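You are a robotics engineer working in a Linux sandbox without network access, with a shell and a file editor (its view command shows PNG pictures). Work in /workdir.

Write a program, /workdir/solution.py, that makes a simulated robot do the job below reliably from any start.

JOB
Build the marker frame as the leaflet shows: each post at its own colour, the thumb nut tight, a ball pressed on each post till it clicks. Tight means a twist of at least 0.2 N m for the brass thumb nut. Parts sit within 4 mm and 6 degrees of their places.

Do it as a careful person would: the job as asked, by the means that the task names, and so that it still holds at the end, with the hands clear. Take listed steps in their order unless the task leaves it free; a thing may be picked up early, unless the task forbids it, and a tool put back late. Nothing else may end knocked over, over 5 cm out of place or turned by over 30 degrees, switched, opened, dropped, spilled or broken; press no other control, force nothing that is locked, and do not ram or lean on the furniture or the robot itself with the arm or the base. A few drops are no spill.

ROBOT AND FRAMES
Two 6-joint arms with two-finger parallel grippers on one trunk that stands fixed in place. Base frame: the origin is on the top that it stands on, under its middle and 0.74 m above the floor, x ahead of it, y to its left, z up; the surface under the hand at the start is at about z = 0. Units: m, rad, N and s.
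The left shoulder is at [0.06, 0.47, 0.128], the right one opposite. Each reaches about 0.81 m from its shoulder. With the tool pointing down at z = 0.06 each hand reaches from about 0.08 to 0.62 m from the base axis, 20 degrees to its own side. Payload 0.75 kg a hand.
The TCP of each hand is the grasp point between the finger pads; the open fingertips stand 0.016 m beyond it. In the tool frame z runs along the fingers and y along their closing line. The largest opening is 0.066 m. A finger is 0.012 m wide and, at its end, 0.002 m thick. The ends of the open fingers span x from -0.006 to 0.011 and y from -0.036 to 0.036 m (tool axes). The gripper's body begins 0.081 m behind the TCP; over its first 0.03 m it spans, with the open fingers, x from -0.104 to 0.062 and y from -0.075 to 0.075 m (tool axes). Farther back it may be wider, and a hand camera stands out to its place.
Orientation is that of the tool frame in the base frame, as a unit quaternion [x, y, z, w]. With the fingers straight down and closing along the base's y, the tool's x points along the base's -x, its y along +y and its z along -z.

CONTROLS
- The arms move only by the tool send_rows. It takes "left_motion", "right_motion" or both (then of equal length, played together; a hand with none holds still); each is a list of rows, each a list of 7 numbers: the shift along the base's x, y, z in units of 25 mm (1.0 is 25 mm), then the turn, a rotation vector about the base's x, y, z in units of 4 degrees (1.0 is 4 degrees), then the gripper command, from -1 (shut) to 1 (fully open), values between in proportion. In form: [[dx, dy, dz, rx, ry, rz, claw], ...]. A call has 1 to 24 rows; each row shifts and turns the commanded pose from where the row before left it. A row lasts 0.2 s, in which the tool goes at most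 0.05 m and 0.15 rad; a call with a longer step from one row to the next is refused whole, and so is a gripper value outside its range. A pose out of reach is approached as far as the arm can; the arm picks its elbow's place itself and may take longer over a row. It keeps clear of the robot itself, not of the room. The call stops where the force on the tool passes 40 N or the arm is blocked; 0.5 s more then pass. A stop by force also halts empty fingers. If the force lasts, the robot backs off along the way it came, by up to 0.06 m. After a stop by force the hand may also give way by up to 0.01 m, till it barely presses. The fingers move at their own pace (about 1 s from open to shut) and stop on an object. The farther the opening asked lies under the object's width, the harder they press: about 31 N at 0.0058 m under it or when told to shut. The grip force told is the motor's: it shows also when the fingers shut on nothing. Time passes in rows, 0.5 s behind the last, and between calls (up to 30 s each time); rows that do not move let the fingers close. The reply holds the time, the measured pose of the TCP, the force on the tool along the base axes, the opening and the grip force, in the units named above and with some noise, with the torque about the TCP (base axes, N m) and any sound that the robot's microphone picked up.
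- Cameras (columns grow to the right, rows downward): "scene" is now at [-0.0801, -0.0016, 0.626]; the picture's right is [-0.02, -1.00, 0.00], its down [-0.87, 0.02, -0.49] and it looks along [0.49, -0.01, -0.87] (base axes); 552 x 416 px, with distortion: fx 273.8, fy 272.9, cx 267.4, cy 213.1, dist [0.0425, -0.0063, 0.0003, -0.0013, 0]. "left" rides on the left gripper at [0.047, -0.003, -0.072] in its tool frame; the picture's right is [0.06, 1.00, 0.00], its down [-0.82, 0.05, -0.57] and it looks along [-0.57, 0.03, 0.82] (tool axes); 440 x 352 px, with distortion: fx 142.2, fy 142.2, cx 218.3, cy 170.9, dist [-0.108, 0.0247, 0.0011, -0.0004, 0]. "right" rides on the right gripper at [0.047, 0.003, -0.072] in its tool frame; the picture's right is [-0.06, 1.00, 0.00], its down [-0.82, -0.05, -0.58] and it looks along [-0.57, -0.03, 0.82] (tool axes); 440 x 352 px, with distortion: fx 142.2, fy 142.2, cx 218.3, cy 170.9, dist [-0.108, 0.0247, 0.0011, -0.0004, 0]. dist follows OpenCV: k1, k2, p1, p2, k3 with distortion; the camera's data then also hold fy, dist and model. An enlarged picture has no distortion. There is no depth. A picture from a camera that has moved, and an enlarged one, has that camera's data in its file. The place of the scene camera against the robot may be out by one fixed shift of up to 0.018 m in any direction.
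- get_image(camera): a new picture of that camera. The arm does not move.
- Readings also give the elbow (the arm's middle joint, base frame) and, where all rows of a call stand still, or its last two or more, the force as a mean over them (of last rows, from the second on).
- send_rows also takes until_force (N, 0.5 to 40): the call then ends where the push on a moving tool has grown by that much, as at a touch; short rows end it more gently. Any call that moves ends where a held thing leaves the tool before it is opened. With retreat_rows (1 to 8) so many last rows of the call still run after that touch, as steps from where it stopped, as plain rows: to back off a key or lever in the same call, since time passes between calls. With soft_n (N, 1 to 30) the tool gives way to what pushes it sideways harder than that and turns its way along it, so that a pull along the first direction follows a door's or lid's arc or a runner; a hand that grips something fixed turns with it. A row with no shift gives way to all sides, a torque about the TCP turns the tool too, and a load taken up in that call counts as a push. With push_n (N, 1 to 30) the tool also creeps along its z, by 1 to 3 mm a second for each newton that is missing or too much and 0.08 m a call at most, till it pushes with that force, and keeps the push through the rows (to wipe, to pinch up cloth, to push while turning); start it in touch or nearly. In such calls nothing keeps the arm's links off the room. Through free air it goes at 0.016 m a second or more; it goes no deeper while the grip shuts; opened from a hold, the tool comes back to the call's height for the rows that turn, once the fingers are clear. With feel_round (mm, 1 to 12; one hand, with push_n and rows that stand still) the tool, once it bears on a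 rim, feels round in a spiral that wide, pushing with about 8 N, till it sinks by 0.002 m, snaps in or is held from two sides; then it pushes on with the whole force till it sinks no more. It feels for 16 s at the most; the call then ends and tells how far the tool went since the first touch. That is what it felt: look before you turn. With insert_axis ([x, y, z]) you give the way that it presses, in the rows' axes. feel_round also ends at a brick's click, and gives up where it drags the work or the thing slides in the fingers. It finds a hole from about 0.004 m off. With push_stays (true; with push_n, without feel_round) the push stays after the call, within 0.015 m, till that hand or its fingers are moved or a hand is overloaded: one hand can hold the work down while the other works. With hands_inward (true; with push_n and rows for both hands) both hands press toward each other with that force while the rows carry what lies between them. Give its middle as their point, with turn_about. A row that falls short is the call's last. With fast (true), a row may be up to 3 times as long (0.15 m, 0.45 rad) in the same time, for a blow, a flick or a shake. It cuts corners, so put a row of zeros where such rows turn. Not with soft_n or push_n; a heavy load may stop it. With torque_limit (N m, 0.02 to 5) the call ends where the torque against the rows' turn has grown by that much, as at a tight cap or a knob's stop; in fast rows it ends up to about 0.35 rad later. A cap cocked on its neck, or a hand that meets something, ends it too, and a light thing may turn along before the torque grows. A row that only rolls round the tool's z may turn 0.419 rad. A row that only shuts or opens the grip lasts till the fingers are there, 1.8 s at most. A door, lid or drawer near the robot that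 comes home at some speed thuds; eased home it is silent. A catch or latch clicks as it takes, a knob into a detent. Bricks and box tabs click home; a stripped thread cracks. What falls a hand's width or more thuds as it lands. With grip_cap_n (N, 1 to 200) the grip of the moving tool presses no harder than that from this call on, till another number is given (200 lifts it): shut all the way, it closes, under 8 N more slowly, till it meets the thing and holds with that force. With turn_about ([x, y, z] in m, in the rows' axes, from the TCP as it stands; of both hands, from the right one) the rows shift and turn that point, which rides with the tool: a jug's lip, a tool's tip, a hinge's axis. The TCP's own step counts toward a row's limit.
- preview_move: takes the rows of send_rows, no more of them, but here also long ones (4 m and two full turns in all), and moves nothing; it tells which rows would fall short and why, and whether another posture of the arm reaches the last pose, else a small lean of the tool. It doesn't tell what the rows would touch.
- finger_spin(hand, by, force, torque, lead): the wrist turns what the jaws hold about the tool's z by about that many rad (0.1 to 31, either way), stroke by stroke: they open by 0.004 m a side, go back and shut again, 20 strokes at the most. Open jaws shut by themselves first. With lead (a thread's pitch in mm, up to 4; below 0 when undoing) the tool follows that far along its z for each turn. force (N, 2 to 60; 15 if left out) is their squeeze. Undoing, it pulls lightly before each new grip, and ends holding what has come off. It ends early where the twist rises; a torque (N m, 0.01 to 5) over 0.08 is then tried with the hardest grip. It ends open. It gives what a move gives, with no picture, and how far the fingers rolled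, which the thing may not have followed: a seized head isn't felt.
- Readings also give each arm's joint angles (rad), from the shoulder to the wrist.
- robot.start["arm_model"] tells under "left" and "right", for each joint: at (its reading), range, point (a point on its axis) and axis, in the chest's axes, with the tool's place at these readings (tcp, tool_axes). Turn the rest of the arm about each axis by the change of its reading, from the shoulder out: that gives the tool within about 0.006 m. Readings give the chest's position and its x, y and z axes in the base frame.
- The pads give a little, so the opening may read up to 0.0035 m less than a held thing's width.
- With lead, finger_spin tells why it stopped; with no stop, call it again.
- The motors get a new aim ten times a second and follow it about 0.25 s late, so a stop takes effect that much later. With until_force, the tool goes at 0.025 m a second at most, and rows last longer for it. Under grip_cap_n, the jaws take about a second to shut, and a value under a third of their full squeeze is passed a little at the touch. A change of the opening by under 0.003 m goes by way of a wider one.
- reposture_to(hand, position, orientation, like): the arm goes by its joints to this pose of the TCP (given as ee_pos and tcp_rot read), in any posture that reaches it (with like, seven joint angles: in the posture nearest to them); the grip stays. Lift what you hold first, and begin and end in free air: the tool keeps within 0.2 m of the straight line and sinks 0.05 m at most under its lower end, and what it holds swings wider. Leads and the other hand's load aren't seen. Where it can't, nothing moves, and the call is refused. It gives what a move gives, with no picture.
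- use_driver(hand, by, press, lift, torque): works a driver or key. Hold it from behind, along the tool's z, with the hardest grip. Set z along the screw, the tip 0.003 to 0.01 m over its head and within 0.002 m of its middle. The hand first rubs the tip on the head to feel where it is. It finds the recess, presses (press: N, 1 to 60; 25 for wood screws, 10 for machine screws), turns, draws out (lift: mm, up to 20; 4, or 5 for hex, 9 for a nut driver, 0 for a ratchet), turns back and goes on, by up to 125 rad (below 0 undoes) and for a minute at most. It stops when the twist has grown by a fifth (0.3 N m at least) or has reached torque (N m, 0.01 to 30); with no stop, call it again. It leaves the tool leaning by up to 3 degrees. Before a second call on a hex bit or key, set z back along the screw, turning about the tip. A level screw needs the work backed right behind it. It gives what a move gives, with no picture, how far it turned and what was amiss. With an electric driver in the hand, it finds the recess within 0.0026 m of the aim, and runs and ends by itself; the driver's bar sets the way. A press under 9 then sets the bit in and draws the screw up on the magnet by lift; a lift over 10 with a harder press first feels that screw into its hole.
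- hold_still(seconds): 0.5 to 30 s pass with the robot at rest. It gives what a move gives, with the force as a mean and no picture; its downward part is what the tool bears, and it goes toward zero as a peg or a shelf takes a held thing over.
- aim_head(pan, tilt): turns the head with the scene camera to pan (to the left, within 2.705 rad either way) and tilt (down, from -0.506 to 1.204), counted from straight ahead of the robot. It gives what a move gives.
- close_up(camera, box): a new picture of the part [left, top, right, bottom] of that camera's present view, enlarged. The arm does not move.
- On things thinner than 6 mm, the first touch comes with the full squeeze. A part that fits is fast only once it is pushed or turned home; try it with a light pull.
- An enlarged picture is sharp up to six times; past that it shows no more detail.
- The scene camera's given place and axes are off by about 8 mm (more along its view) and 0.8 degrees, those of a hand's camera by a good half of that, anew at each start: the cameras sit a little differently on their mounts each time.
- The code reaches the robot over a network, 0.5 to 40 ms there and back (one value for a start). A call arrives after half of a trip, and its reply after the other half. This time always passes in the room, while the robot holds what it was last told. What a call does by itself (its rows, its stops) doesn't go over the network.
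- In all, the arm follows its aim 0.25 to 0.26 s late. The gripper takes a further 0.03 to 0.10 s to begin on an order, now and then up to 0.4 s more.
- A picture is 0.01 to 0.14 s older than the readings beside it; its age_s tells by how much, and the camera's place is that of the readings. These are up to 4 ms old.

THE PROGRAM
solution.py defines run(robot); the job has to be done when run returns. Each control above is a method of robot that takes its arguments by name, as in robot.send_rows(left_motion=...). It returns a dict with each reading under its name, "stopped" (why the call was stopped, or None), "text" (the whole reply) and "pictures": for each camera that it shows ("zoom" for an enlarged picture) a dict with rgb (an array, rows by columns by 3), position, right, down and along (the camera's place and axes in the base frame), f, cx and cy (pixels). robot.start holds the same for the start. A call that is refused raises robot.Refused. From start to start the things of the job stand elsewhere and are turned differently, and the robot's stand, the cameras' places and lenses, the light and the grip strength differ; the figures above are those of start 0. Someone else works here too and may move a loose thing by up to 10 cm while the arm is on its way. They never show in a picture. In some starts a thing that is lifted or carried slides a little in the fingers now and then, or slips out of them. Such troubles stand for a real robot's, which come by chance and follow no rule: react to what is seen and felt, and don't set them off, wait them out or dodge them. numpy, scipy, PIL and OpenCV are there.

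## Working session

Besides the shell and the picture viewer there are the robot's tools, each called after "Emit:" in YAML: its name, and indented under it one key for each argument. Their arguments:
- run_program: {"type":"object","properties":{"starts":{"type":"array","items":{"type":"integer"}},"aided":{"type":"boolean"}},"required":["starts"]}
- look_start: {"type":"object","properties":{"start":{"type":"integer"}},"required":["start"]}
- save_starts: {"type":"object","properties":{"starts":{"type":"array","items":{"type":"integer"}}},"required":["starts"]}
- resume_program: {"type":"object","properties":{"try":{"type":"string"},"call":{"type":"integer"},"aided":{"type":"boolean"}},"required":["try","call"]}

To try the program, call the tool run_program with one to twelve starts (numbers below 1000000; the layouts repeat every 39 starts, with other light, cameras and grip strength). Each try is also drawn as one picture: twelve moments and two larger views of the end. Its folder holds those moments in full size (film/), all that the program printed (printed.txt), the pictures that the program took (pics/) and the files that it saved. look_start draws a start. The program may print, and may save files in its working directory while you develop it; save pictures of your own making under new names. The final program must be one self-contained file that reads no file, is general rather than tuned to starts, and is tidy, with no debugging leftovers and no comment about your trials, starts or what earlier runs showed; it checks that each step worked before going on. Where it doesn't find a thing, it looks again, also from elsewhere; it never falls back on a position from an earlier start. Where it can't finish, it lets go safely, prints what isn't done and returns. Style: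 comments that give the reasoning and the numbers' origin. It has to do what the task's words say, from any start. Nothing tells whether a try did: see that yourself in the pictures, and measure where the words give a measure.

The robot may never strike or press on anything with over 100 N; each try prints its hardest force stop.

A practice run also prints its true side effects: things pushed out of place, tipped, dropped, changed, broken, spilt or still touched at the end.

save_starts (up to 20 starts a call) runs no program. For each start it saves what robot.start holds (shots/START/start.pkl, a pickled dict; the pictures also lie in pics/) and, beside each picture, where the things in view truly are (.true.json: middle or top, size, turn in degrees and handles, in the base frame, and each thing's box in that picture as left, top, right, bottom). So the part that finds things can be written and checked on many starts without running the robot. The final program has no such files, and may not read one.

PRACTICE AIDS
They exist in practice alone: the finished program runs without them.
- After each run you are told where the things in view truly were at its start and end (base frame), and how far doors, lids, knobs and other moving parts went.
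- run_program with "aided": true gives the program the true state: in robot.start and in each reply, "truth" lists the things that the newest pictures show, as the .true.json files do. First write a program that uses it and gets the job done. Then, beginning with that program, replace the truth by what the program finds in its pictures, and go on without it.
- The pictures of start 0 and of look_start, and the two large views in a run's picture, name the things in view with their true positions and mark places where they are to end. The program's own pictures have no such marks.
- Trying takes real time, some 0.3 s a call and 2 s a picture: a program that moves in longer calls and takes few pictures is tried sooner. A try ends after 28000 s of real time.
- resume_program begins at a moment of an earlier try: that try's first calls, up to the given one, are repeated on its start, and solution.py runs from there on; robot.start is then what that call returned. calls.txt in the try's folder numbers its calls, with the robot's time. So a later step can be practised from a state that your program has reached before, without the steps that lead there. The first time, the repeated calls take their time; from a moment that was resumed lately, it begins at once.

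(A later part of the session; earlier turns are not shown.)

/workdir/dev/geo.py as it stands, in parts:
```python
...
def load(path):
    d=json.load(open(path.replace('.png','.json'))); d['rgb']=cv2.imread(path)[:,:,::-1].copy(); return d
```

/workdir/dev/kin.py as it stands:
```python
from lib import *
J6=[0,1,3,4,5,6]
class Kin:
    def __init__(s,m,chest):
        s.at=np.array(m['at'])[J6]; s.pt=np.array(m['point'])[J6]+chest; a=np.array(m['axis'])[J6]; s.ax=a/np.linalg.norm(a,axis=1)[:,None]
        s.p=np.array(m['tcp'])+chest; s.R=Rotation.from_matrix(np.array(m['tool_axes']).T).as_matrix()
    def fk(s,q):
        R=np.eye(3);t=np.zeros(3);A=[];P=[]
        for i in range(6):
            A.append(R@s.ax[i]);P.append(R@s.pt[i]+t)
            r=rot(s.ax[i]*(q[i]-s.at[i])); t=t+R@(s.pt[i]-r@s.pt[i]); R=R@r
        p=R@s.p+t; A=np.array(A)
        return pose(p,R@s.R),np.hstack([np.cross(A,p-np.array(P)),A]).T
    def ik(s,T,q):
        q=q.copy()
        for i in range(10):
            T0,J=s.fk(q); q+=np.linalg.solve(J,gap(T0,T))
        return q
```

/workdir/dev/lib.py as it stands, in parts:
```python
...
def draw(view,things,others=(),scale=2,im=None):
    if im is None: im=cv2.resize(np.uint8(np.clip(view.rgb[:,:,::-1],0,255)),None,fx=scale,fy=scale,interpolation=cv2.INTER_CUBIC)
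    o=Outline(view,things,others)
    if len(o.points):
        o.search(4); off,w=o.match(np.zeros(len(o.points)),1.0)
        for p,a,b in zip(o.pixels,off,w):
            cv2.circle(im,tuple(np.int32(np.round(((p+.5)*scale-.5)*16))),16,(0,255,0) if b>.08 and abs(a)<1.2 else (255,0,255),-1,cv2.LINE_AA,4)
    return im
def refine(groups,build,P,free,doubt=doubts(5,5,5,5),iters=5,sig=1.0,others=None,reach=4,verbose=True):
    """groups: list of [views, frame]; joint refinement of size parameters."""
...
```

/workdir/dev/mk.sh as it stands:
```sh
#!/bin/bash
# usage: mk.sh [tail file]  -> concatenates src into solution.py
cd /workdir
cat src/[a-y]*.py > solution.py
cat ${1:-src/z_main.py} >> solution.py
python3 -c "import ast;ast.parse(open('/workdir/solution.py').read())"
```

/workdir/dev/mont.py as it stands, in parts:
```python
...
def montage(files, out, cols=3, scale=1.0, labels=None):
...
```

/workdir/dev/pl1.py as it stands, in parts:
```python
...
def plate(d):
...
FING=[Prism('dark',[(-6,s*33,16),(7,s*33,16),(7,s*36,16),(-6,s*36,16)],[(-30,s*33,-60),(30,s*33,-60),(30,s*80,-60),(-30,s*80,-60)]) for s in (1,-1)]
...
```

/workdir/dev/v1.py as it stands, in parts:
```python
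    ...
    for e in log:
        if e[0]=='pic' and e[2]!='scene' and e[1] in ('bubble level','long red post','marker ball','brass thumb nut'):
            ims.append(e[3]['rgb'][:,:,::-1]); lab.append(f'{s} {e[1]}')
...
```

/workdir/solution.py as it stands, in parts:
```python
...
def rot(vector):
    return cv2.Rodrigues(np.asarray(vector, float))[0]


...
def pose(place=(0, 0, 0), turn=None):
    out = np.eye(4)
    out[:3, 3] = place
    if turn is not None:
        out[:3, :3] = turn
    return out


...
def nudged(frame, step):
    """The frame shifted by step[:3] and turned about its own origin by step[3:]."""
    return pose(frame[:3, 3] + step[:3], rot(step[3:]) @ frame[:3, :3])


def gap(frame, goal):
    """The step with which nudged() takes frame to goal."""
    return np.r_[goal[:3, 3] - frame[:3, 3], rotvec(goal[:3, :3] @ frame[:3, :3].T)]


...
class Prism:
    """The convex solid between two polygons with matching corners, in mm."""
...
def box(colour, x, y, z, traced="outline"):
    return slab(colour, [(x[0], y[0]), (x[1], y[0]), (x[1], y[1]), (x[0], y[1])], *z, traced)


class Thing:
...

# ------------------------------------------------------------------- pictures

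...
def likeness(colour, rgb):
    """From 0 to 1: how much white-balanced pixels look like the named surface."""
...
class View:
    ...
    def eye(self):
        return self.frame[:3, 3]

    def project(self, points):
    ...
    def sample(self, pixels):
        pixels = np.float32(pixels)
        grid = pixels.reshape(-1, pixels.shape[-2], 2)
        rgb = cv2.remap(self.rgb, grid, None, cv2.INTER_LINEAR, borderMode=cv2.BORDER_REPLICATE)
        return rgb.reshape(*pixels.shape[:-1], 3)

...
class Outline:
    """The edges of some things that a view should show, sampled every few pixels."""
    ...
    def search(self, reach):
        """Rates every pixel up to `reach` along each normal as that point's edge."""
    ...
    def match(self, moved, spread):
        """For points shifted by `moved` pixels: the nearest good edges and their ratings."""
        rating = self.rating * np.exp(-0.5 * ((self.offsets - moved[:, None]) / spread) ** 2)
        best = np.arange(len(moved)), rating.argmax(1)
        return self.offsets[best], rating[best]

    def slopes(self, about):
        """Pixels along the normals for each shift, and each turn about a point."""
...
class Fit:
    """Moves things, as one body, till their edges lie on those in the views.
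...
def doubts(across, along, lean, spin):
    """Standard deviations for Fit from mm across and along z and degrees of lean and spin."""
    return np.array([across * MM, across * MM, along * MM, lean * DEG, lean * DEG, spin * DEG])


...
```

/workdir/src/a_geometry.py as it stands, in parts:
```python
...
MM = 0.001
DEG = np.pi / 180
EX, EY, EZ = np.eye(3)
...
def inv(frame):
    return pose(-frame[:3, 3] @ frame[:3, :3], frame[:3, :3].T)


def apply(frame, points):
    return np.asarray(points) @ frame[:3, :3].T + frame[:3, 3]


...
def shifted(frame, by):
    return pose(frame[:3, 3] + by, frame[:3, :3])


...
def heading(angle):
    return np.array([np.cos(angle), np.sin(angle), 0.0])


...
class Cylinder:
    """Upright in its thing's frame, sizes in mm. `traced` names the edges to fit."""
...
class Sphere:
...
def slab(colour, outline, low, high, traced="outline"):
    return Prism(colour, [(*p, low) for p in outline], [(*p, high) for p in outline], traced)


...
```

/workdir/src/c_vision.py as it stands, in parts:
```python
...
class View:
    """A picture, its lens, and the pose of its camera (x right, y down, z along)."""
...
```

View /workdir/view/b.png

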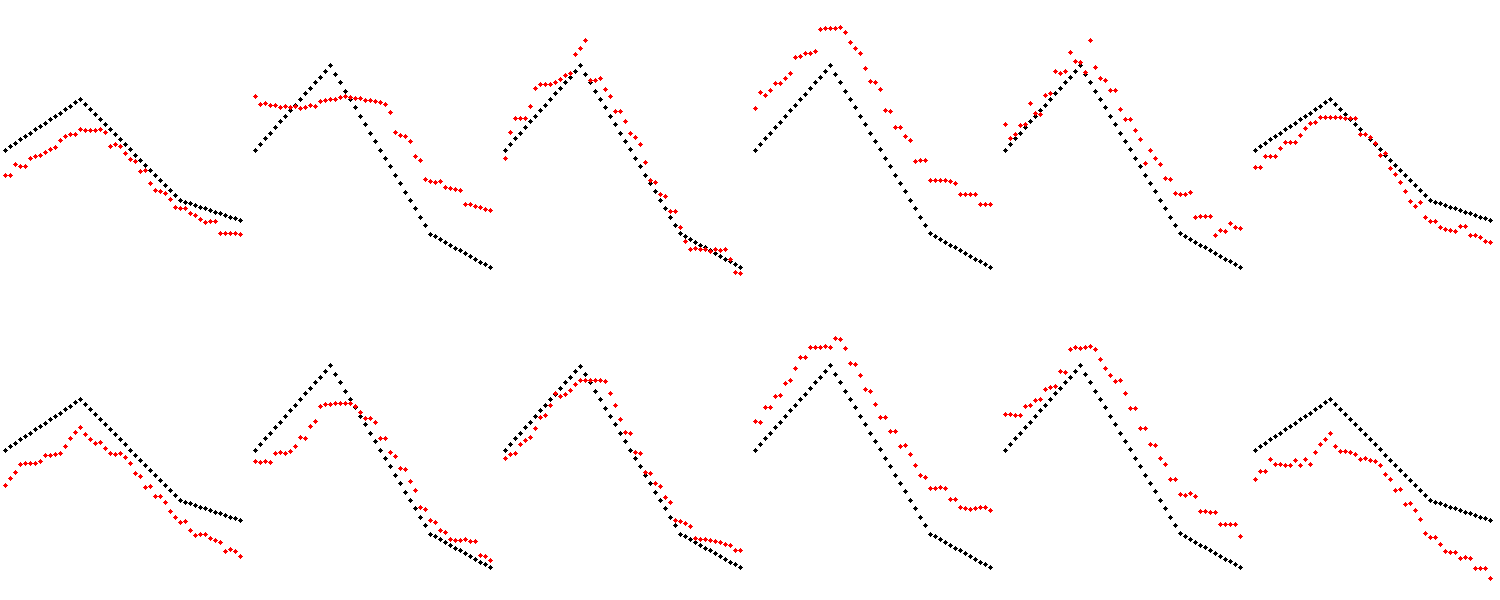

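View /workdir/view/a.png

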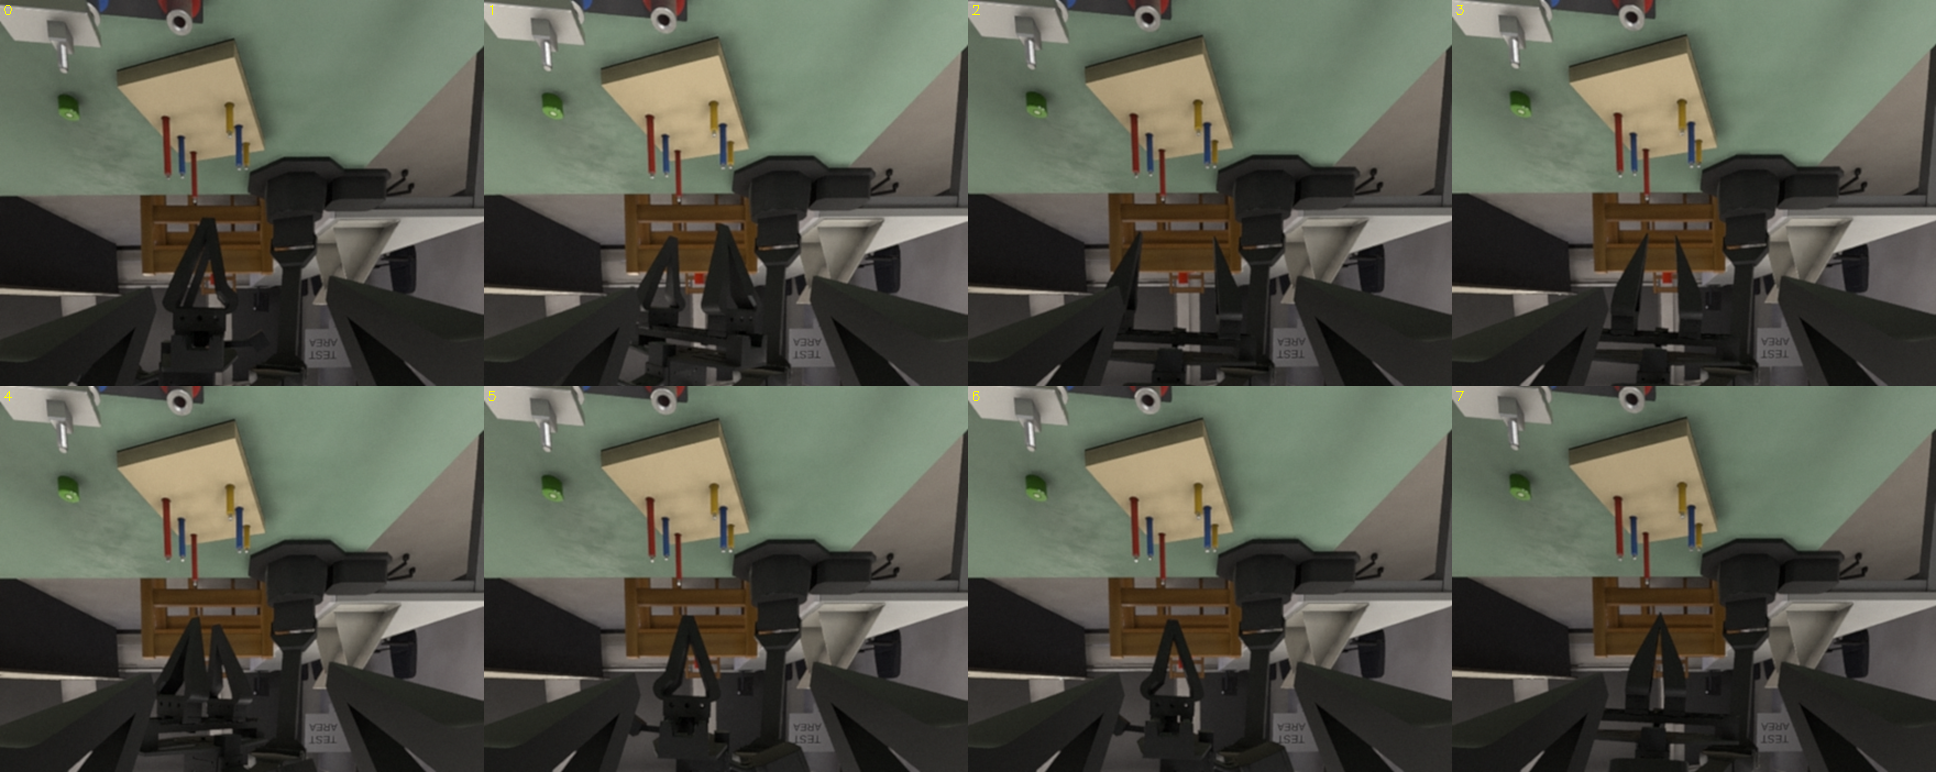

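```bash
cd /workdir/dev; cat > f1.py <<'E'
from kin import *
S,log=pickle.load(open('/workdir/runs/007_start0/log.pkl','rb'))
br=lambda a:np.uint8(255*np.clip(a/160.,0,1)**.55)[:,:,::-1]
R=[e[3] for e in log if e[1]=='hand' and e[2]=='right'];Sc=[e[3] for e in log if e[1]=='hand' and e[2]=='scene'];F=[e[3] for e in log if e[1]=='fingers']
ims=[cv2.resize(br(R[i]['rgb'][185:352,100:270]),None,fx=3.5,fy=3.5,interpolation=cv2.INTER_CUBIC) for i in (0,3,5)]
ims+=[cv2.resize(br(F[i]['rgb']),None,fx=1.35,fy=1.35,interpolation=cv2.INTER_CUBIC) for i in (1,6,7)]
montage(ims,'../view/a.png',3)
montage([br(Sc[i]['rgb']) for i in (0,3,5)],'../view/b.png',3)
for e in log:
    if e[0]=='move': mv=e[3]
    if e[1]=='hand' and e[2]=='right':
        v=View(e[3]); print(apply(inv(v.frame),mv['left_ee_pos'])*1000,v.focal,v.middle,v.frame[:3,2],mv['left_gripper_width'])
E
python3 f1.py
```

```text
[-20.77 -90.88 234.37] [250.1 250.1] [215.6 302.5] [0.03 0.99 0.16] 0.066
[-18.08 -91.49 234.95] [250.1 250.1] [215.6 302.5] [0.03 0.99 0.16] 0.066
[-18.33 -88.73 236.23] [250.1 250.1] [215.6 302.5] [0.03 0.99 0.16] 0.066
[-18.27 -88.6  236.62] [250.1 250.1] [215.6 302.5] [0.03 0.99 0.16] 0.0244
[-19.34 -88.93 237.84] [250.1 250.1] [215.6 302.5] [0.03 0.99 0.16] 0.0244
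[-19.42 -89.47 237.81] [250.1 250.1] [215.6 302.5] [0.03 0.99 0.16] 0.0244
[-19.52 -89.74 237.54] [250.1 250.1] [215.6 302.5] [0.03 0.99 0.16] 0.0
[-19.49 -94.48 233.85] [250.1 250.1] [215.6 302.5] [0.03 0.99 0.17] 0.0
```

View /workdir/view/a.png

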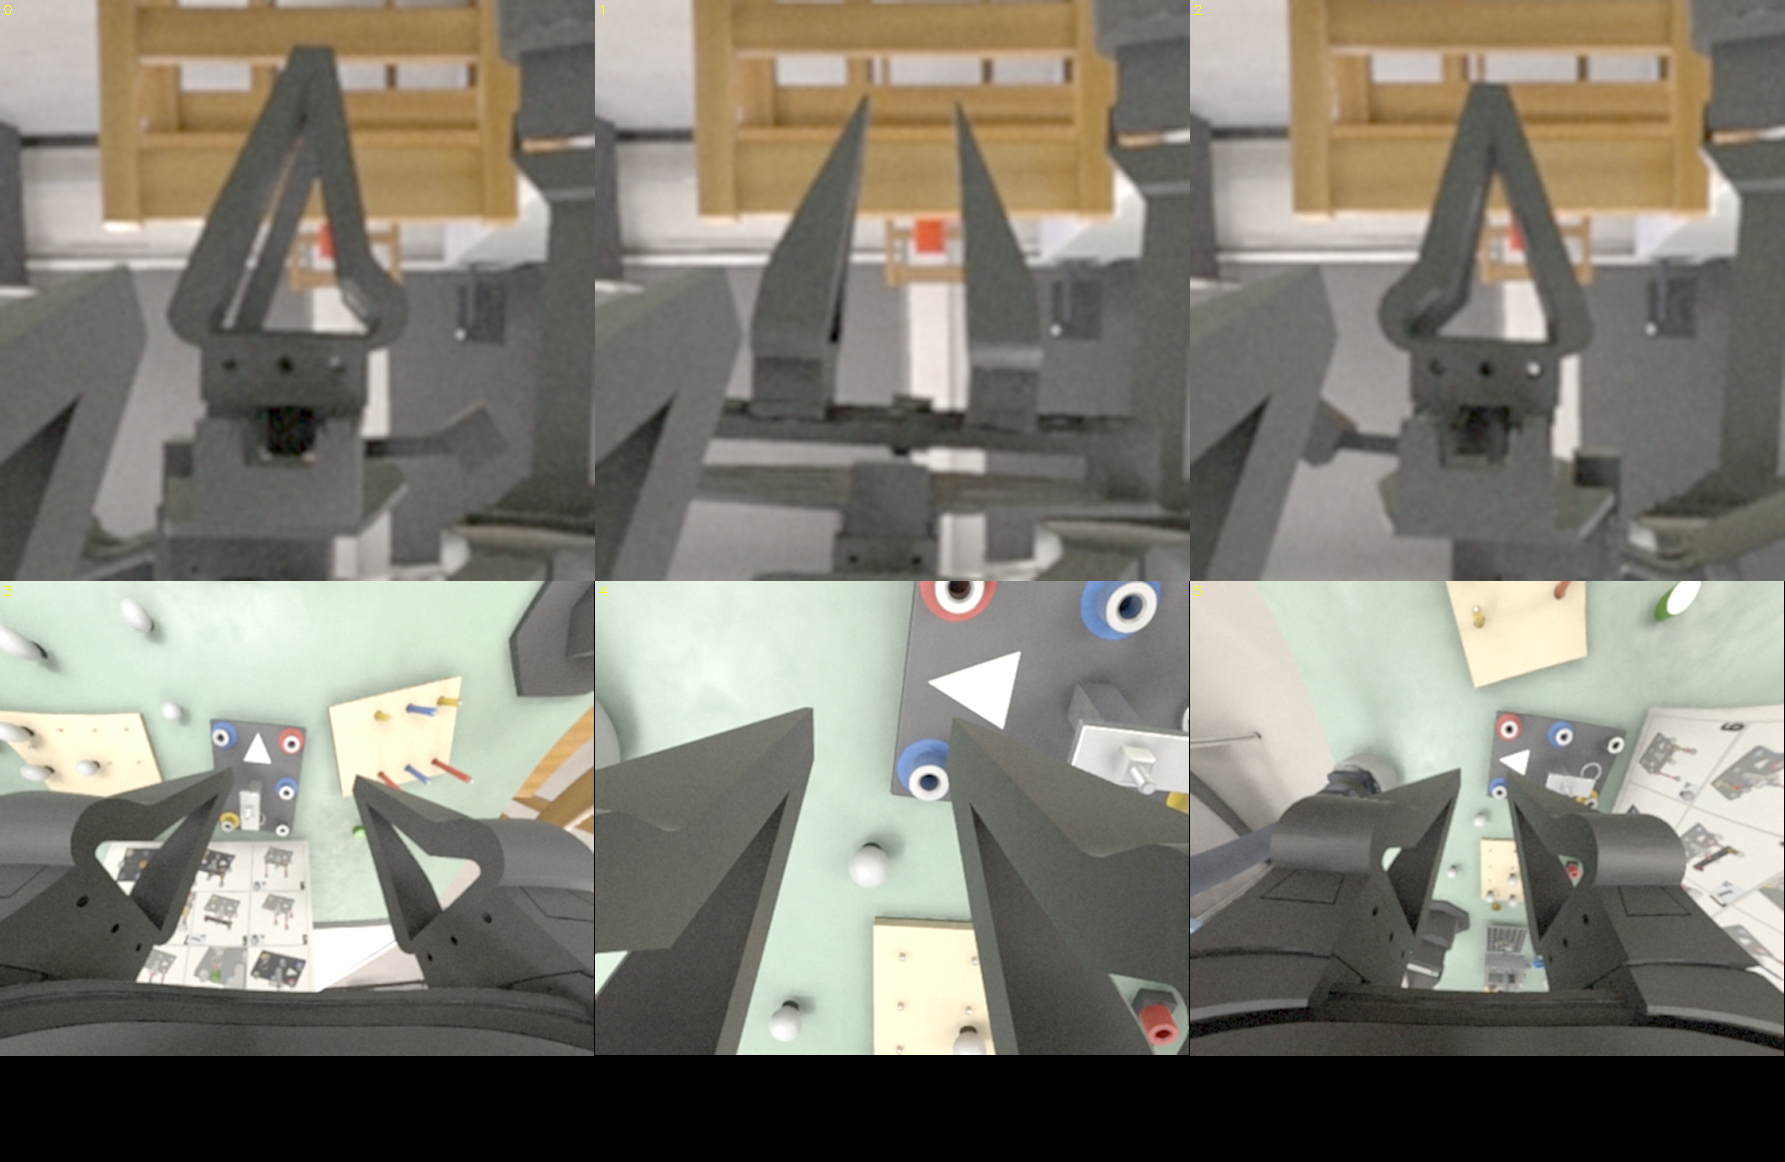

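View /workdir/view/b.png

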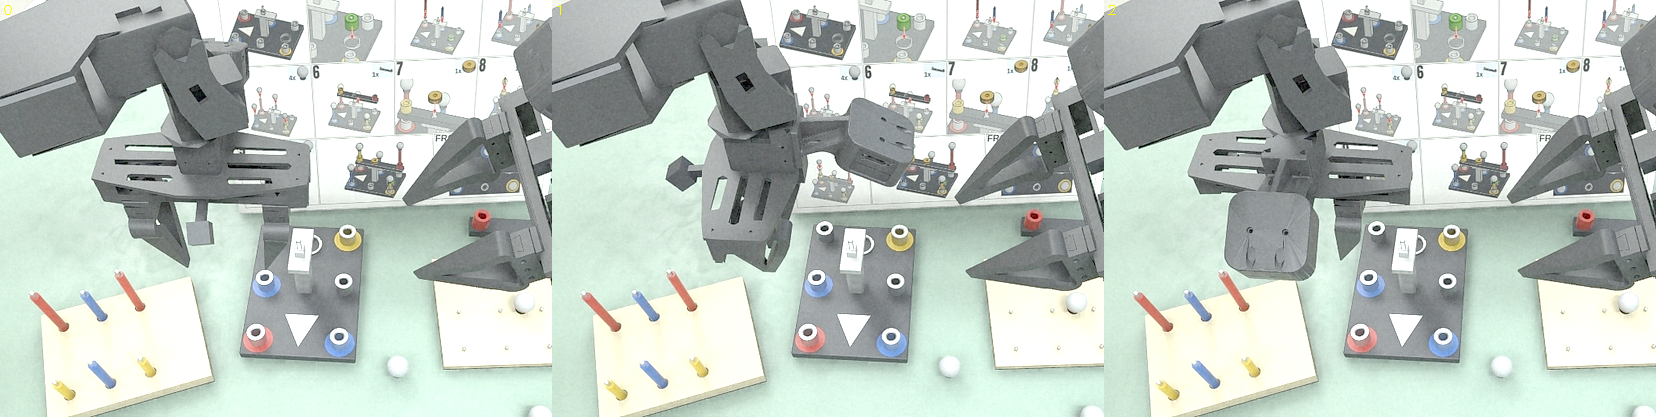

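```bash
cd /workdir/dev
cat > f2.py <<'E'
from kin import *
MOUNT={'left':pose([.04707,-.00294,-.07071],rot([-0.4905,-0.461,1.4597])),'right':pose([.04726,.00299,-.07208],rot([-0.4695,-0.4981,1.5743]))}
P0=dict(hw=4.5,xa=-14,xb=16,g0=0,g1=1.5,t0=1.5,t1=13.5,t2=13.5,g2=1.5)
def fing(d,w):
    return [Prism('dark',[(2.5-d['hw'],s*(w/2+d['g0']),16),(2.5+d['hw'],s*(w/2+d['g0']),16),(2.5+d['hw'],s*(w/2+d['t0']),16),(2.5-d['hw'],s*(w/2+d['t0']),16)],
       [(d['xa'],s*(w/2+d['g2']),-16),(d['xb'],s*(w/2+d['g2']),-16),(d['xb'],s*(w/2+d['t1']),-16),(d['xa'],s*(w/2+d['t1']),-16)]) for s in (1,-1)]+[box('dark',(-15,22),sorted((s*(w/2+1),s*(w/2+19))),(-50,-15.5),None) for s in (1,-1)]
def coarse(v,th):
    o=Outline(v,[th]); L=likeness('dark',v.rgb); best=[]
    k=v.focal[0]/.1
    sh=np.array(list(itertools.product(np.arange(-.018,.0181,.001),repeat=2)))
    Sl=[(v.project(o.points+1e-3*v.frame[:3,i])-o.pixels)*1e3 for i in (0,1)]
    px=o.pixels+sh[:,0,None,None]*Sl[0]+sh[:,1,None,None]*Sl[1]
    sc=np.clip(likeness('dark',v.sample(px-o.normals*k*.0015))-likeness('dark',v.sample(px+o.normals*k*.0015)),-.2,.2).mean(1)
    return v.frame[:3,:2]@sh[sc.argmax()]
u=doubts(1,1,1,1)
G=[];H=[]
for s in range(39):
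    S=pickle.load(open(f'../shots/{s}/start.pkl','rb'))
    for h in MOUNT:
        v=View(S['pictures'][h]); v.frame=MOUNT[h]; th=Thing('f',fing(P0,66),pose())
        th.frame=pose(coarse(v,th)); f=Fit([v],[th],doubts(3,3,.5,.5))
        G.append([[v],f.frame]);H.append((s,h))
g=np.array([gap(pose(),x[1]) for x in G])/u; print(g[::2].mean(0),g[1::2].mean(0),g.std(0))
# zoomed views at several widths, shared pose
Z={}
for run in ('005_start2','005_start14','005_start19','005_start24','007_start0'):
    S,log=pickle.load(open(f'../runs/{run}/log.pkl','rb'))
    for e in log:
        if e[0]=='move': mv=e[3]
        elif e[1] in ('fingers','marker ball','bubble level'):
            v=View(e[3]); h=e[2]; v.frame=MOUNT[h]; v.w=mv[h+'_gripper_width']*1000
            if v.w>5: Z.setdefault((int(run.split('start')[1]),h),[]).append(v)
from scipy.optimize import least_squares
F={k:G[H.index(k)][1] for k in Z}; free=['hw','xa','xb','g0','t0','t1','g2']; P=dict(P0)
for it in range(8):
    n=len(free); A=[];r=[]
    for i,k in enumerate(Z):
        for v in Z[k]:
            o=Outline(v,[Thing('f',fing(P,v.w),F[k])]); od=[Outline(v,[Thing('f',fing({**P,p:P[p]+1e-4},v.w),F[k])]) for p in free]
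            if any(len(d.points)!=len(o.points) for d in od): continue
            o.search(14); off,w=o.match(np.zeros(len(o.points)),max(1,6-it)); w=np.sqrt(w)/max(1,6-it)
            a=np.zeros((len(w),n+6*len(Z))); a[:,:n]=np.array([np.sum((d.pixels-o.pixels)*o.normals,1)/1e-4 for d in od]).T; a[:,n+6*i:n+6*i+6]=o.slopes(F[k][:3,3])*u
            A.append(a*w[:,None]); r.append(off*w)
        a=np.zeros((6,n+6*len(Z))); sg=np.array([5,5,5,.4,.4,.4]); a[:,n+6*i:n+6*i+6]=np.diag(1/sg); A.append(a); r.append(-gap(pose(),F[k])/u/sg)
    A.append(np.eye(n,n+6*len(Z))*.3); r.append(np.zeros(n))
    x=np.linalg.lstsq(np.vstack(A),np.concatenate(r))[0]
    for p,d in zip(free,x): P[p]+=d
    for i,k in enumerate(Z): F[k]=nudged(F[k],x[n+6*i:n+6*i+6]*u)
print({k:round(P[k],2) for k in free},np.std(np.concatenate(r)))
for k in Z:
    print(k,gap(pose(),F[k])/u,[ (gap(F[k],Fit([v],[Thing('f',fing(P,v.w),pose(F[k][:3,3]))],doubts(2,2,.4,.4)).frame)/u)[:3].round(1).tolist() for v in Z[k][:3]])
for x in G: x[1]=Fit(x[0],[Thing('f',fing(P,66),pose(x[1][:3,3]))],doubts(3,3,.5,.5)).frame
g=np.array([gap(pose(),x[1]) for x in G])/u; print(g[::2].mean(0),g[1::2].mean(0),g.std(0))
ks=list(Z)
montage([draw(v,[Thing('f',fing(P,v.w),F[k])],scale=1.3) for k in (ks[1],ks[4]) for v in Z[k]],'../view/a.png',3)
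E
python3 f2.py
```

```text
[ 0.58  1.23 -0.22  0.01  0.03  0.13] [ 1.69  0.62 -1.76  0.01 -0.03 -0.12] [3.63 2.89 4.23 0.15 0.08 0.22]Traceback (most recent call last):
  File "/workdir/dev/f2.py", line 31, in <module>
    v=View(e[3]); h=e[2]; v.frame=MOUNT[h]; v.w=mv[h+'_gripper_width']*1000
                                  ~~~~~^^^
KeyError: 'scene'
```

View /workdir/view/a.png

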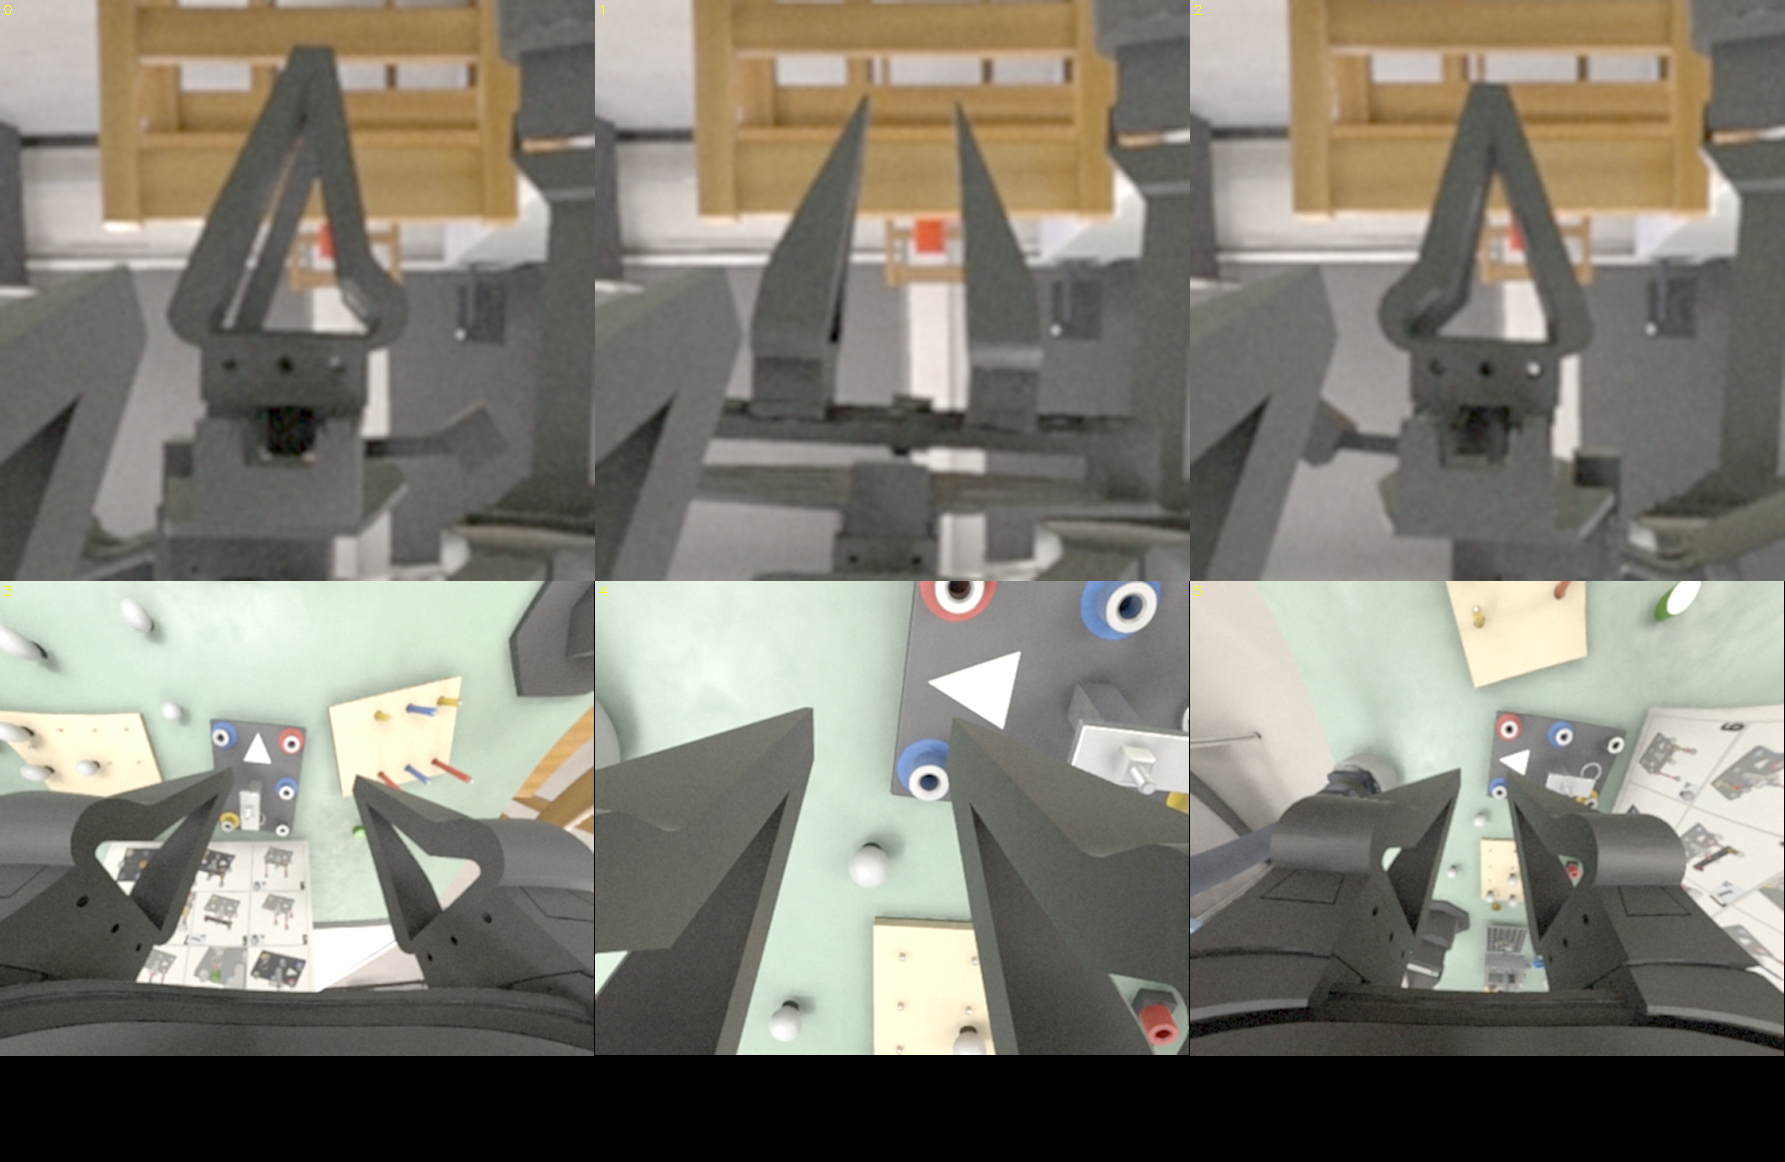

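```bash
cd /workdir/dev; rm ../view/*; sed -i "s/elif e\[1\] in ('fingers'/elif e[2]!='scene' and e[1] in ('fingers'/" f2.py; python3 f2.py
```

```text
[ 0.58  1.23 -0.22  0.01  0.03  0.13] [ 1.69  0.62 -1.76  0.01 -0.03 -0.12] [3.63 2.89 4.23 0.15 0.08 0.22]
{'hw': np.float64(5.02), 'xa': np.float64(-14.15), 'xb': np.float64(13.66), 'g0': np.float64(-0.08), 't0': np.float64(1.5), 't1': np.float64(16.46), 'g2': np.float64(3.17)} 0.20567691021641613
(2, 'left') [-2.28  1.78  4.01 -0.17 -0.17  0.09] [[0.0, 0.0, -0.0], [0.0, 0.1, -0.0], [-0.4, 0.0, 0.8]]
(2, 'right') [ 8.96 -2.99 -1.43 -0.18 -0.09 -0.24] [[2.3, 1.9, -3.7], [2.5, 2.3, -4.4], [3.7, 4.2, -8.5]]
(14, 'left') [-5.53  3.06 -1.22  0.2   0.02  0.  ] [[0.0, 0.0, 0.0], [-0.0, -0.0, 0.0], [0.0, -0.0, -0.1]]
(14, 'right') [ 1.82  3.86 -1.88 -0.05  0.21 -0.42] [[0.0, 0.0, 0.0], [-0.0, -0.0, 0.0], [0.3, 0.0, -0.7]]
(19, 'left') [-1.13 -1.33  0.4  -0.32 -0.01  0.32] [[0.0, 0.0, -0.0], [0.0, 0.1, -0.0], [-0.7, -0.0, 1.5]]
(19, 'right') [-1.71  0.8   2.75  0.05  0.31 -0.65] [[0.0, -0.0, 0.0], [0.0, 0.0, -0.0], [-0.6, 0.0, 1.5]]
(24, 'left') [-1.19  6.18  5.62  0.14  0.12  0.13] [[-0.0, -0.0, 0.1], [0.0, 0.0, -0.0], [-0.2, 0.0, 0.3]]
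(24, 'right') [ 4.67  2.61  0.89 -0.44 -0.34 -0.33] [[0.0, 0.0, 0.0], [-0.0, 0.1, 0.0], [0.1, 0.1, -0.5]]
(0, 'left') [ 0.08 -0.68  7.96 -0.23  0.05  0.51] [[-0.1, 0.0, 0.1], [-0.2, -0.0, -0.6], [-0.0, 0.0, 0.1]]
[ 0.09  1.22  0.9  -0.02 -0.03  0.11] [ 1.41  0.7  -1.22 -0.   -0.07 -0.07] [3.91 2.94 5.   0.11 0.06 0.21]
```

View /workdir/view/a.png

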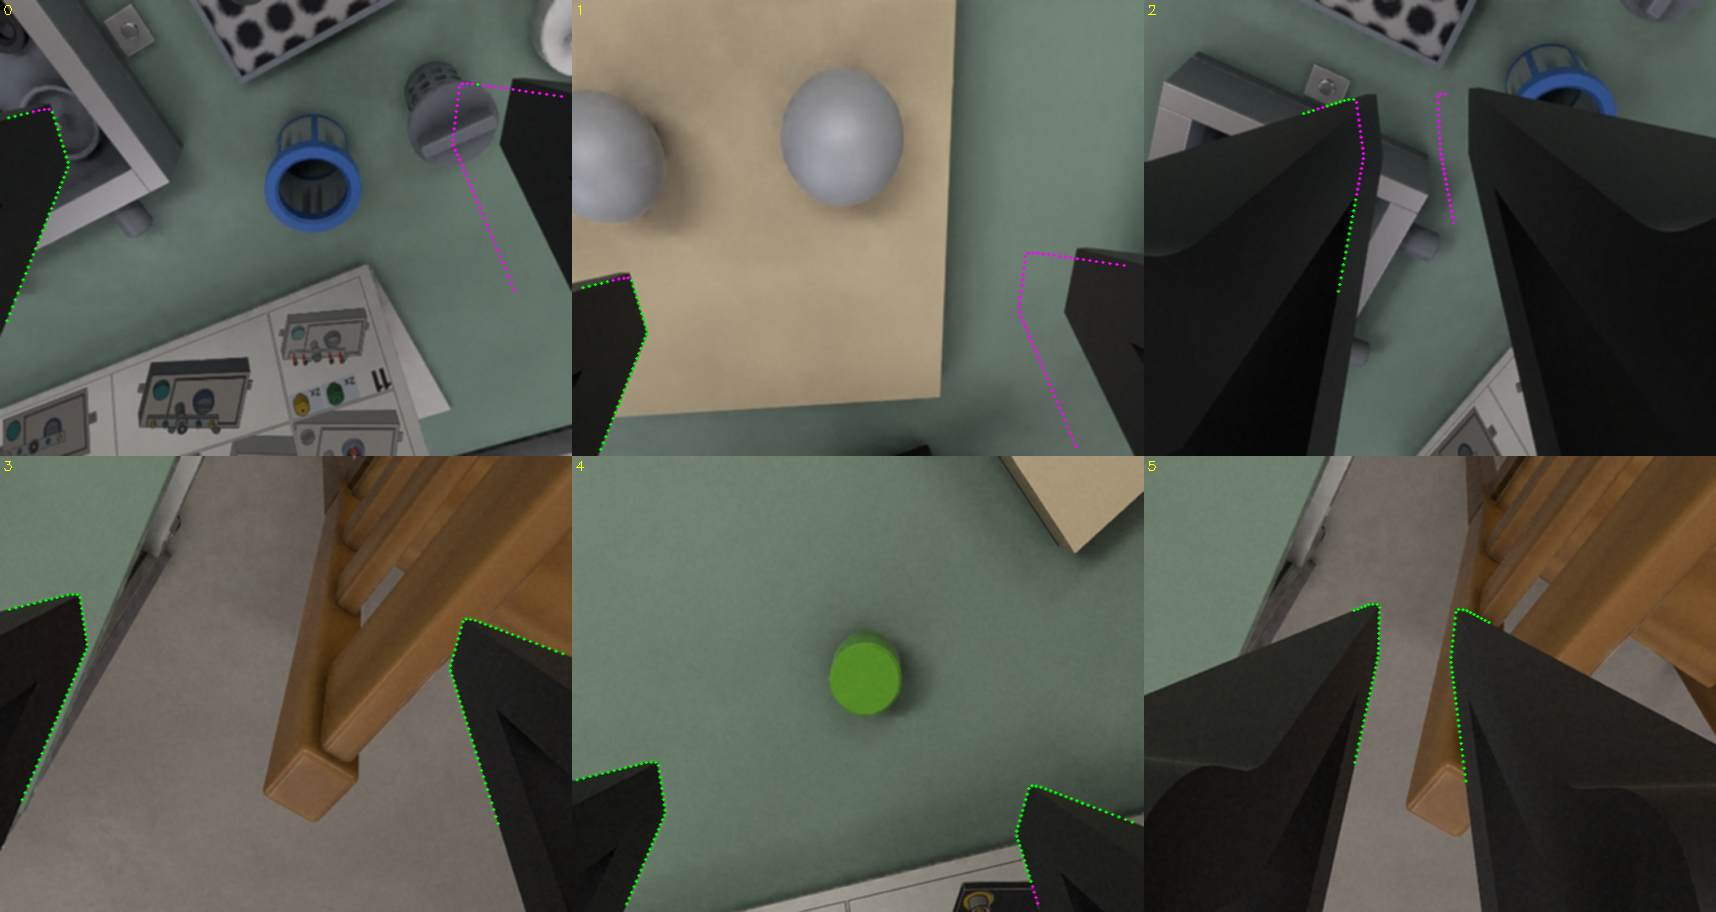

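```bash
cd /workdir
cat > src/b_models.py <<'E'
# ------------------------------------------------------------------ the parts
# Sizes in mm, measured by fitting these same models to close-ups. Each part's
# z is up in the finished frame. The plate's x points away from its arrow.

PLATE_TOP, SOCKET_DEPTH, HEAD_TOP, BAR_THICKNESS, STUD_TOP = 11, 18, 81, 12, 109
PLATE_SOCKETS = [("red", (-75, 48)), ("blue", (0, 48)), ("yellow", (75, -48)),
                 ("blue", (-75, -48)), (None, (75, 48)), (None, (0, -48))]
BAR_SOCKETS = [("yellow", (-60, 0)), ("red", (95, 0))]
RING_AT = (62, 0)
POST_LENGTHS = {"yellow": 45, "blue": 65, "red": 85}  # up to the shoulder under the pin
PIN_LENGTH, BALL_RADIUS, STEM_END = 7, 12.5, 17.5

SOLIDS = {
    "plate": [
        box("dark", (-95, 95), (-68, 68), (0.9, 10)),  # its edges are rounded by 1 mm
        *(Cylinder("light", 10.37, 10, PLATE_TOP + SOCKET_DEPTH, at, "cap")
          for _, at in PLATE_SOCKETS),
        *(Cylinder(paint, 17.5, 10, 11.35, at, "cap") for paint, at in PLATE_SOCKETS if paint),
        slab("light", [(-82.65, 0), (-39.8, -20.35), (-39.8, 20.35)], 10, 11.6, "cap"),
        Cylinder("light", 15.5, 10, 15.7, RING_AT, "cap"),
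        box("light", (-10, 10), (-10, 10), (10, 75), None),
        box("light", (-21.75, 35.9), (-11.9, 11.9), (74, HEAD_TOP - 0.25), "cap"),
        box("light", (-5, 5), (-5, 5), (HEAD_TOP, HEAD_TOP + 10), None),
        Cylinder("light", 3, HEAD_TOP, STUD_TOP, traced=None)],
    "bar": [
        box("dark", (-72, 107), (-12, 12), (0, BAR_THICKNESS)),
        *(Cylinder(paint, 10.3, BAR_THICKNESS, BAR_THICKNESS + SOCKET_DEPTH, at)
          for paint, at in BAR_SOCKETS)],
    "level": [Cylinder("green", 12, 0, 18), Cylinder("light", 3, 17, 18.1, traced="cap")],
    "nut": [Cylinder("brass", 13, 4, 14, bore=3.2), Cylinder("brass", 7.5, 0, 4, bore=3.2)],
    "ball": [Sphere("grey", BALL_RADIUS), Cylinder("dark", 7, -STEM_END, -9)],
    **{paint: [Cylinder(paint, 5, 0, length),
               Cylinder("light", 2.5, length, length + PIN_LENGTH, traced=None)]
       for paint, length in POST_LENGTHS.items()},
}


def part(kind, frame):
    return Thing(kind, SOLIDS[kind], frame)


E
cat > dev/sz.py <<'E'
from kin import *
from pl1 import FING
def grid(v,th,d):
    best=None
    for dx,dy in itertools.product((0,-.008,.008,-.016,.016,-.024,.024),repeat=2):
        f=Fit([v],[th.at(shifted(th.frame,[dx,dy,0]))],d)
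        if best is None or f.count>best.count: best=f
    return best
G={}
names={'bubble level':'level','long red post':'red','marker ball':'ball','brass thumb nut':'nut','cross bar':'bar','medium blue post':'blue'}
for s in (2,14,19,24):
    S,log=pickle.load(open(f'/workdir/runs/005_start{s}/log.pkl','rb')); T=S['truth']; cnt={}
    for e in log:
        if e[0]=='move': mv=e[3]; continue
        if e[1]=='marker plate':
            t=T[0]; F=pose([*t['centre'][:2],0],rot(EZ*t['yaw']*DEG)); v=View(e[3]); f=grid(v,part('plate',F),doubts(6,10,2,2)); C=inv(f.motion)
        if e[1] not in names: continue
        k=names[e[1]]; v=View(e[3]); h=e[2]; c=[t for t in T if t['name']==e[1]]
        if h=='scene': v.frame=C@v.frame; t=c[cnt.get(k,0)]; cnt[k]=cnt.get(k,0)+1
        else:
            t=max(c,key=lambda t:t['tilt']+t['centre'][0]); Tt=pose(mv[h+'_ee_pos'],Rotation.from_quat(mv[h+'_tcp_rot']).as_matrix()); v.riders=[Thing('f',FING,inv(v.frame)@Tt)]
        mid={'level':9,'red':46,'blue':36,'ball':-2.5,'nut':7,'bar':15}[k]*MM*EZ+(k=='bar')*.0175*EX
        Rs=[rot(EZ*(t['yaw']+a)*DEG) for a in ((0,180) if k=='bar' else (0,))] if t['tilt']<20 else [rot(heading(a)*t['tilt']*DEG) for a in (np.arange(12)*30*DEG if t['tilt']<179 else [0])]
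        d=doubts(3,2 if h=='scene' else 8,8 if 1<t['tilt']<179 else 1 if h=='scene' else 3,2)
        f=max([(grid(v,th,d) if h!='scene' else Fit([v],[th],d)) for th in [part(k,pose(t['centre']-R@mid,R)) for R in Rs]],key=lambda f:f.count)
        if h=='scene' and (k!='ball' or f.support<.8): print(s,k,'%.2f'%f.support,(apply(f.frame,mid)-t['centre'])*1000)
        G.setdefault(k,[]).append([[v],f.frame])
B={'level':(lambda d:[Cylinder("green", d['r'], 0, d['h']), Cylinder("light", d['b'], 16, d['h']+.1, traced="cap")],dict(r=12,h=18,b=3)),
'nut':(lambda d:[Cylinder("brass", d['r'], d['c'], 14, bore=d['b']), Cylinder("brass", d['cr'], d['z'], d['c'], bore=d['b2'])],dict(r=13,c=4,b=3.2,cr=7.5,z=0,b2=3.2)),
'ball':(lambda d:[Sphere("grey", d['r']), Cylinder("dark", d['s'], d['e'], -9)],dict(r=12.5,s=7,e=-17.5)),
'red':(lambda d:[Cylinder('red', d['r'], 14, d['l']),Cylinder("light", 2.5, d['l'], 92, traced=None)],dict(r=5,l=85)),
'bar':(lambda d:[box("dark", (d['a'], d['b']), (-d['w'], d['w']), (d['z'], d['t'])),Cylinder('yellow',d['r'],12,30,(-60,0)),Cylinder('red',d['r'],12,30,(d['x'],0)),box('hole',(d['h0'],d['h1']),(-d['hw'],d['hw']),(5,12.05),'cap')],dict(a=-72,b=107,w=12,z=0,t=12,r=10.3,x=95,h0=-5.5,h1=5.5,hw=5.5))}
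ims=[]
for k,(b,P) in B.items():
    P=refine(G[k],b,P,list(P),doubts(1,.3,1,1),iters=4)
    for g in G[k]:
        v=g[0][0]
        if v.size[0]<500 or k in('bar','nut'):
            im=draw(v,[Thing(k,b(P),g[1])],scale=1 if k=='bar' else 2); c=np.int32(v.project(apply(g[1],b(P)[0].centre))*(1 if k=='bar' else 2))
            ims.append(cv2.getRectSubPix(im,(380 if k=='bar' else 260,260),tuple(map(float,c)))); ims[-1]=cv2.resize(ims[-1],(260,260))
montage(ims,'../view/a.png',6)
E
cd dev; python3 sz.py
```

```text
2 level 0.00 [ 0.   -0.01 -0.  ]
2 bar 0.03 [-1.15  3.37 -1.24]
2 blue 0.46 [-10.82   1.36  -1.39]
2 blue 0.51 [-7.16  1.65 -1.17]
2 nut 0.04 [-0.35 -3.28  0.58]
2 ball 0.00 [ 0.06 -0.    0.01]
2 ball 0.00 [0.01 0.   0.  ]
2 ball 0.00 [-0. -0. -0.]
2 ball 0.00 [0. 0. 0.]
2 ball 0.00 [0. 0. 0.]
2 ball 0.00 [0. 0. 0.]
14 level 0.80 [-8.67  0.65 -3.92]
14 bar 0.98 [-6.65 -0.53 -3.09]
14 blue 0.75 [-4.66  5.39  0.02]
14 blue 0.76 [-3.4   5.51  0.19]
14 nut 0.71 [-7.12 -0.79 -2.76]
19 level 0.11 [-2.23  1.95 -0.46]
19 bar 0.18 [-7.2  -0.3  -2.22]
19 blue 0.41 [3.11 3.22 0.02]
19 blue 0.41 [ 0.91  3.06 -0.37]
19 nut 0.00 [0. 0. 0.]
19 ball 0.00 [-0.02 -0.   -0.  ]
19 ball 0.07 [5.53 2.13 0.51]
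19 ball 0.00 [ 0. -0.  0.]
19 ball 0.00 [0. 0. 0.]
19 ball 0.00 [0. 0. 0.]
19 ball 0.00 [0. 0. 0.]
24 level 0.07 [-0.18  0.39  0.11]
24 bar 0.37 [ 2.41 -2.25 -0.38]
24 blue 0.00 [0. 0. 0.]
24 blue 0.00 [0. 0. 0.]
24 nut 0.00 [0. 0. 0.]
24 ball 0.00 [ 1.12 -0.21  0.06]
24 ball 0.00 [-1.19  0.33 -0.21]
24 ball 0.00 [ 0.23  0.81 -0.03]
24 ball 0.00 [0. 0. 0.]
24 ball 0.00 [0. 0. 0.]
24 ball 0.00 [0. 0. 0.]
rms 0.306 support 0.63 min 0.00 r=11.98(0.02) h=17.07(0.14) b=3.08(0.03)
rms nan support 0.48 min 0.00 r=12.96(0.01) c=4.09(0.04) b=3.36(0.03) cr=7.89(0.06) z=0.08(0.04) b2=3.42(0.03)
rms nan support 0.33 min 0.00 r=12.43(0.01) s=6.97(0.05) e=-17.62(0.10)
rms 0.296 support 0.84 min 0.70 r=4.96(0.02) l=86.12(0.36)
rms 0.241 support 0.38 min 0.04 a=-73.07(0.20) b=107.66(0.25) w=11.94(0.05) z=0.42(0.20) t=12.22(0.19) r=10.38(0.04) x=94.89(0.27) h0=-7.17(0.20) h1=4.27(0.21) hw=5.74(0.11)/workdir/dev/lib.py:37: RuntimeWarning: invalid value encountered in scalar divide
  H+=(B.T*W)@B-C@Ai@C.T; b+=(B.T*W)@r-C@Ai@((A.T*W)@r); ss.append(np.sqrt((W*r*r).sum()/W.sum()))
```

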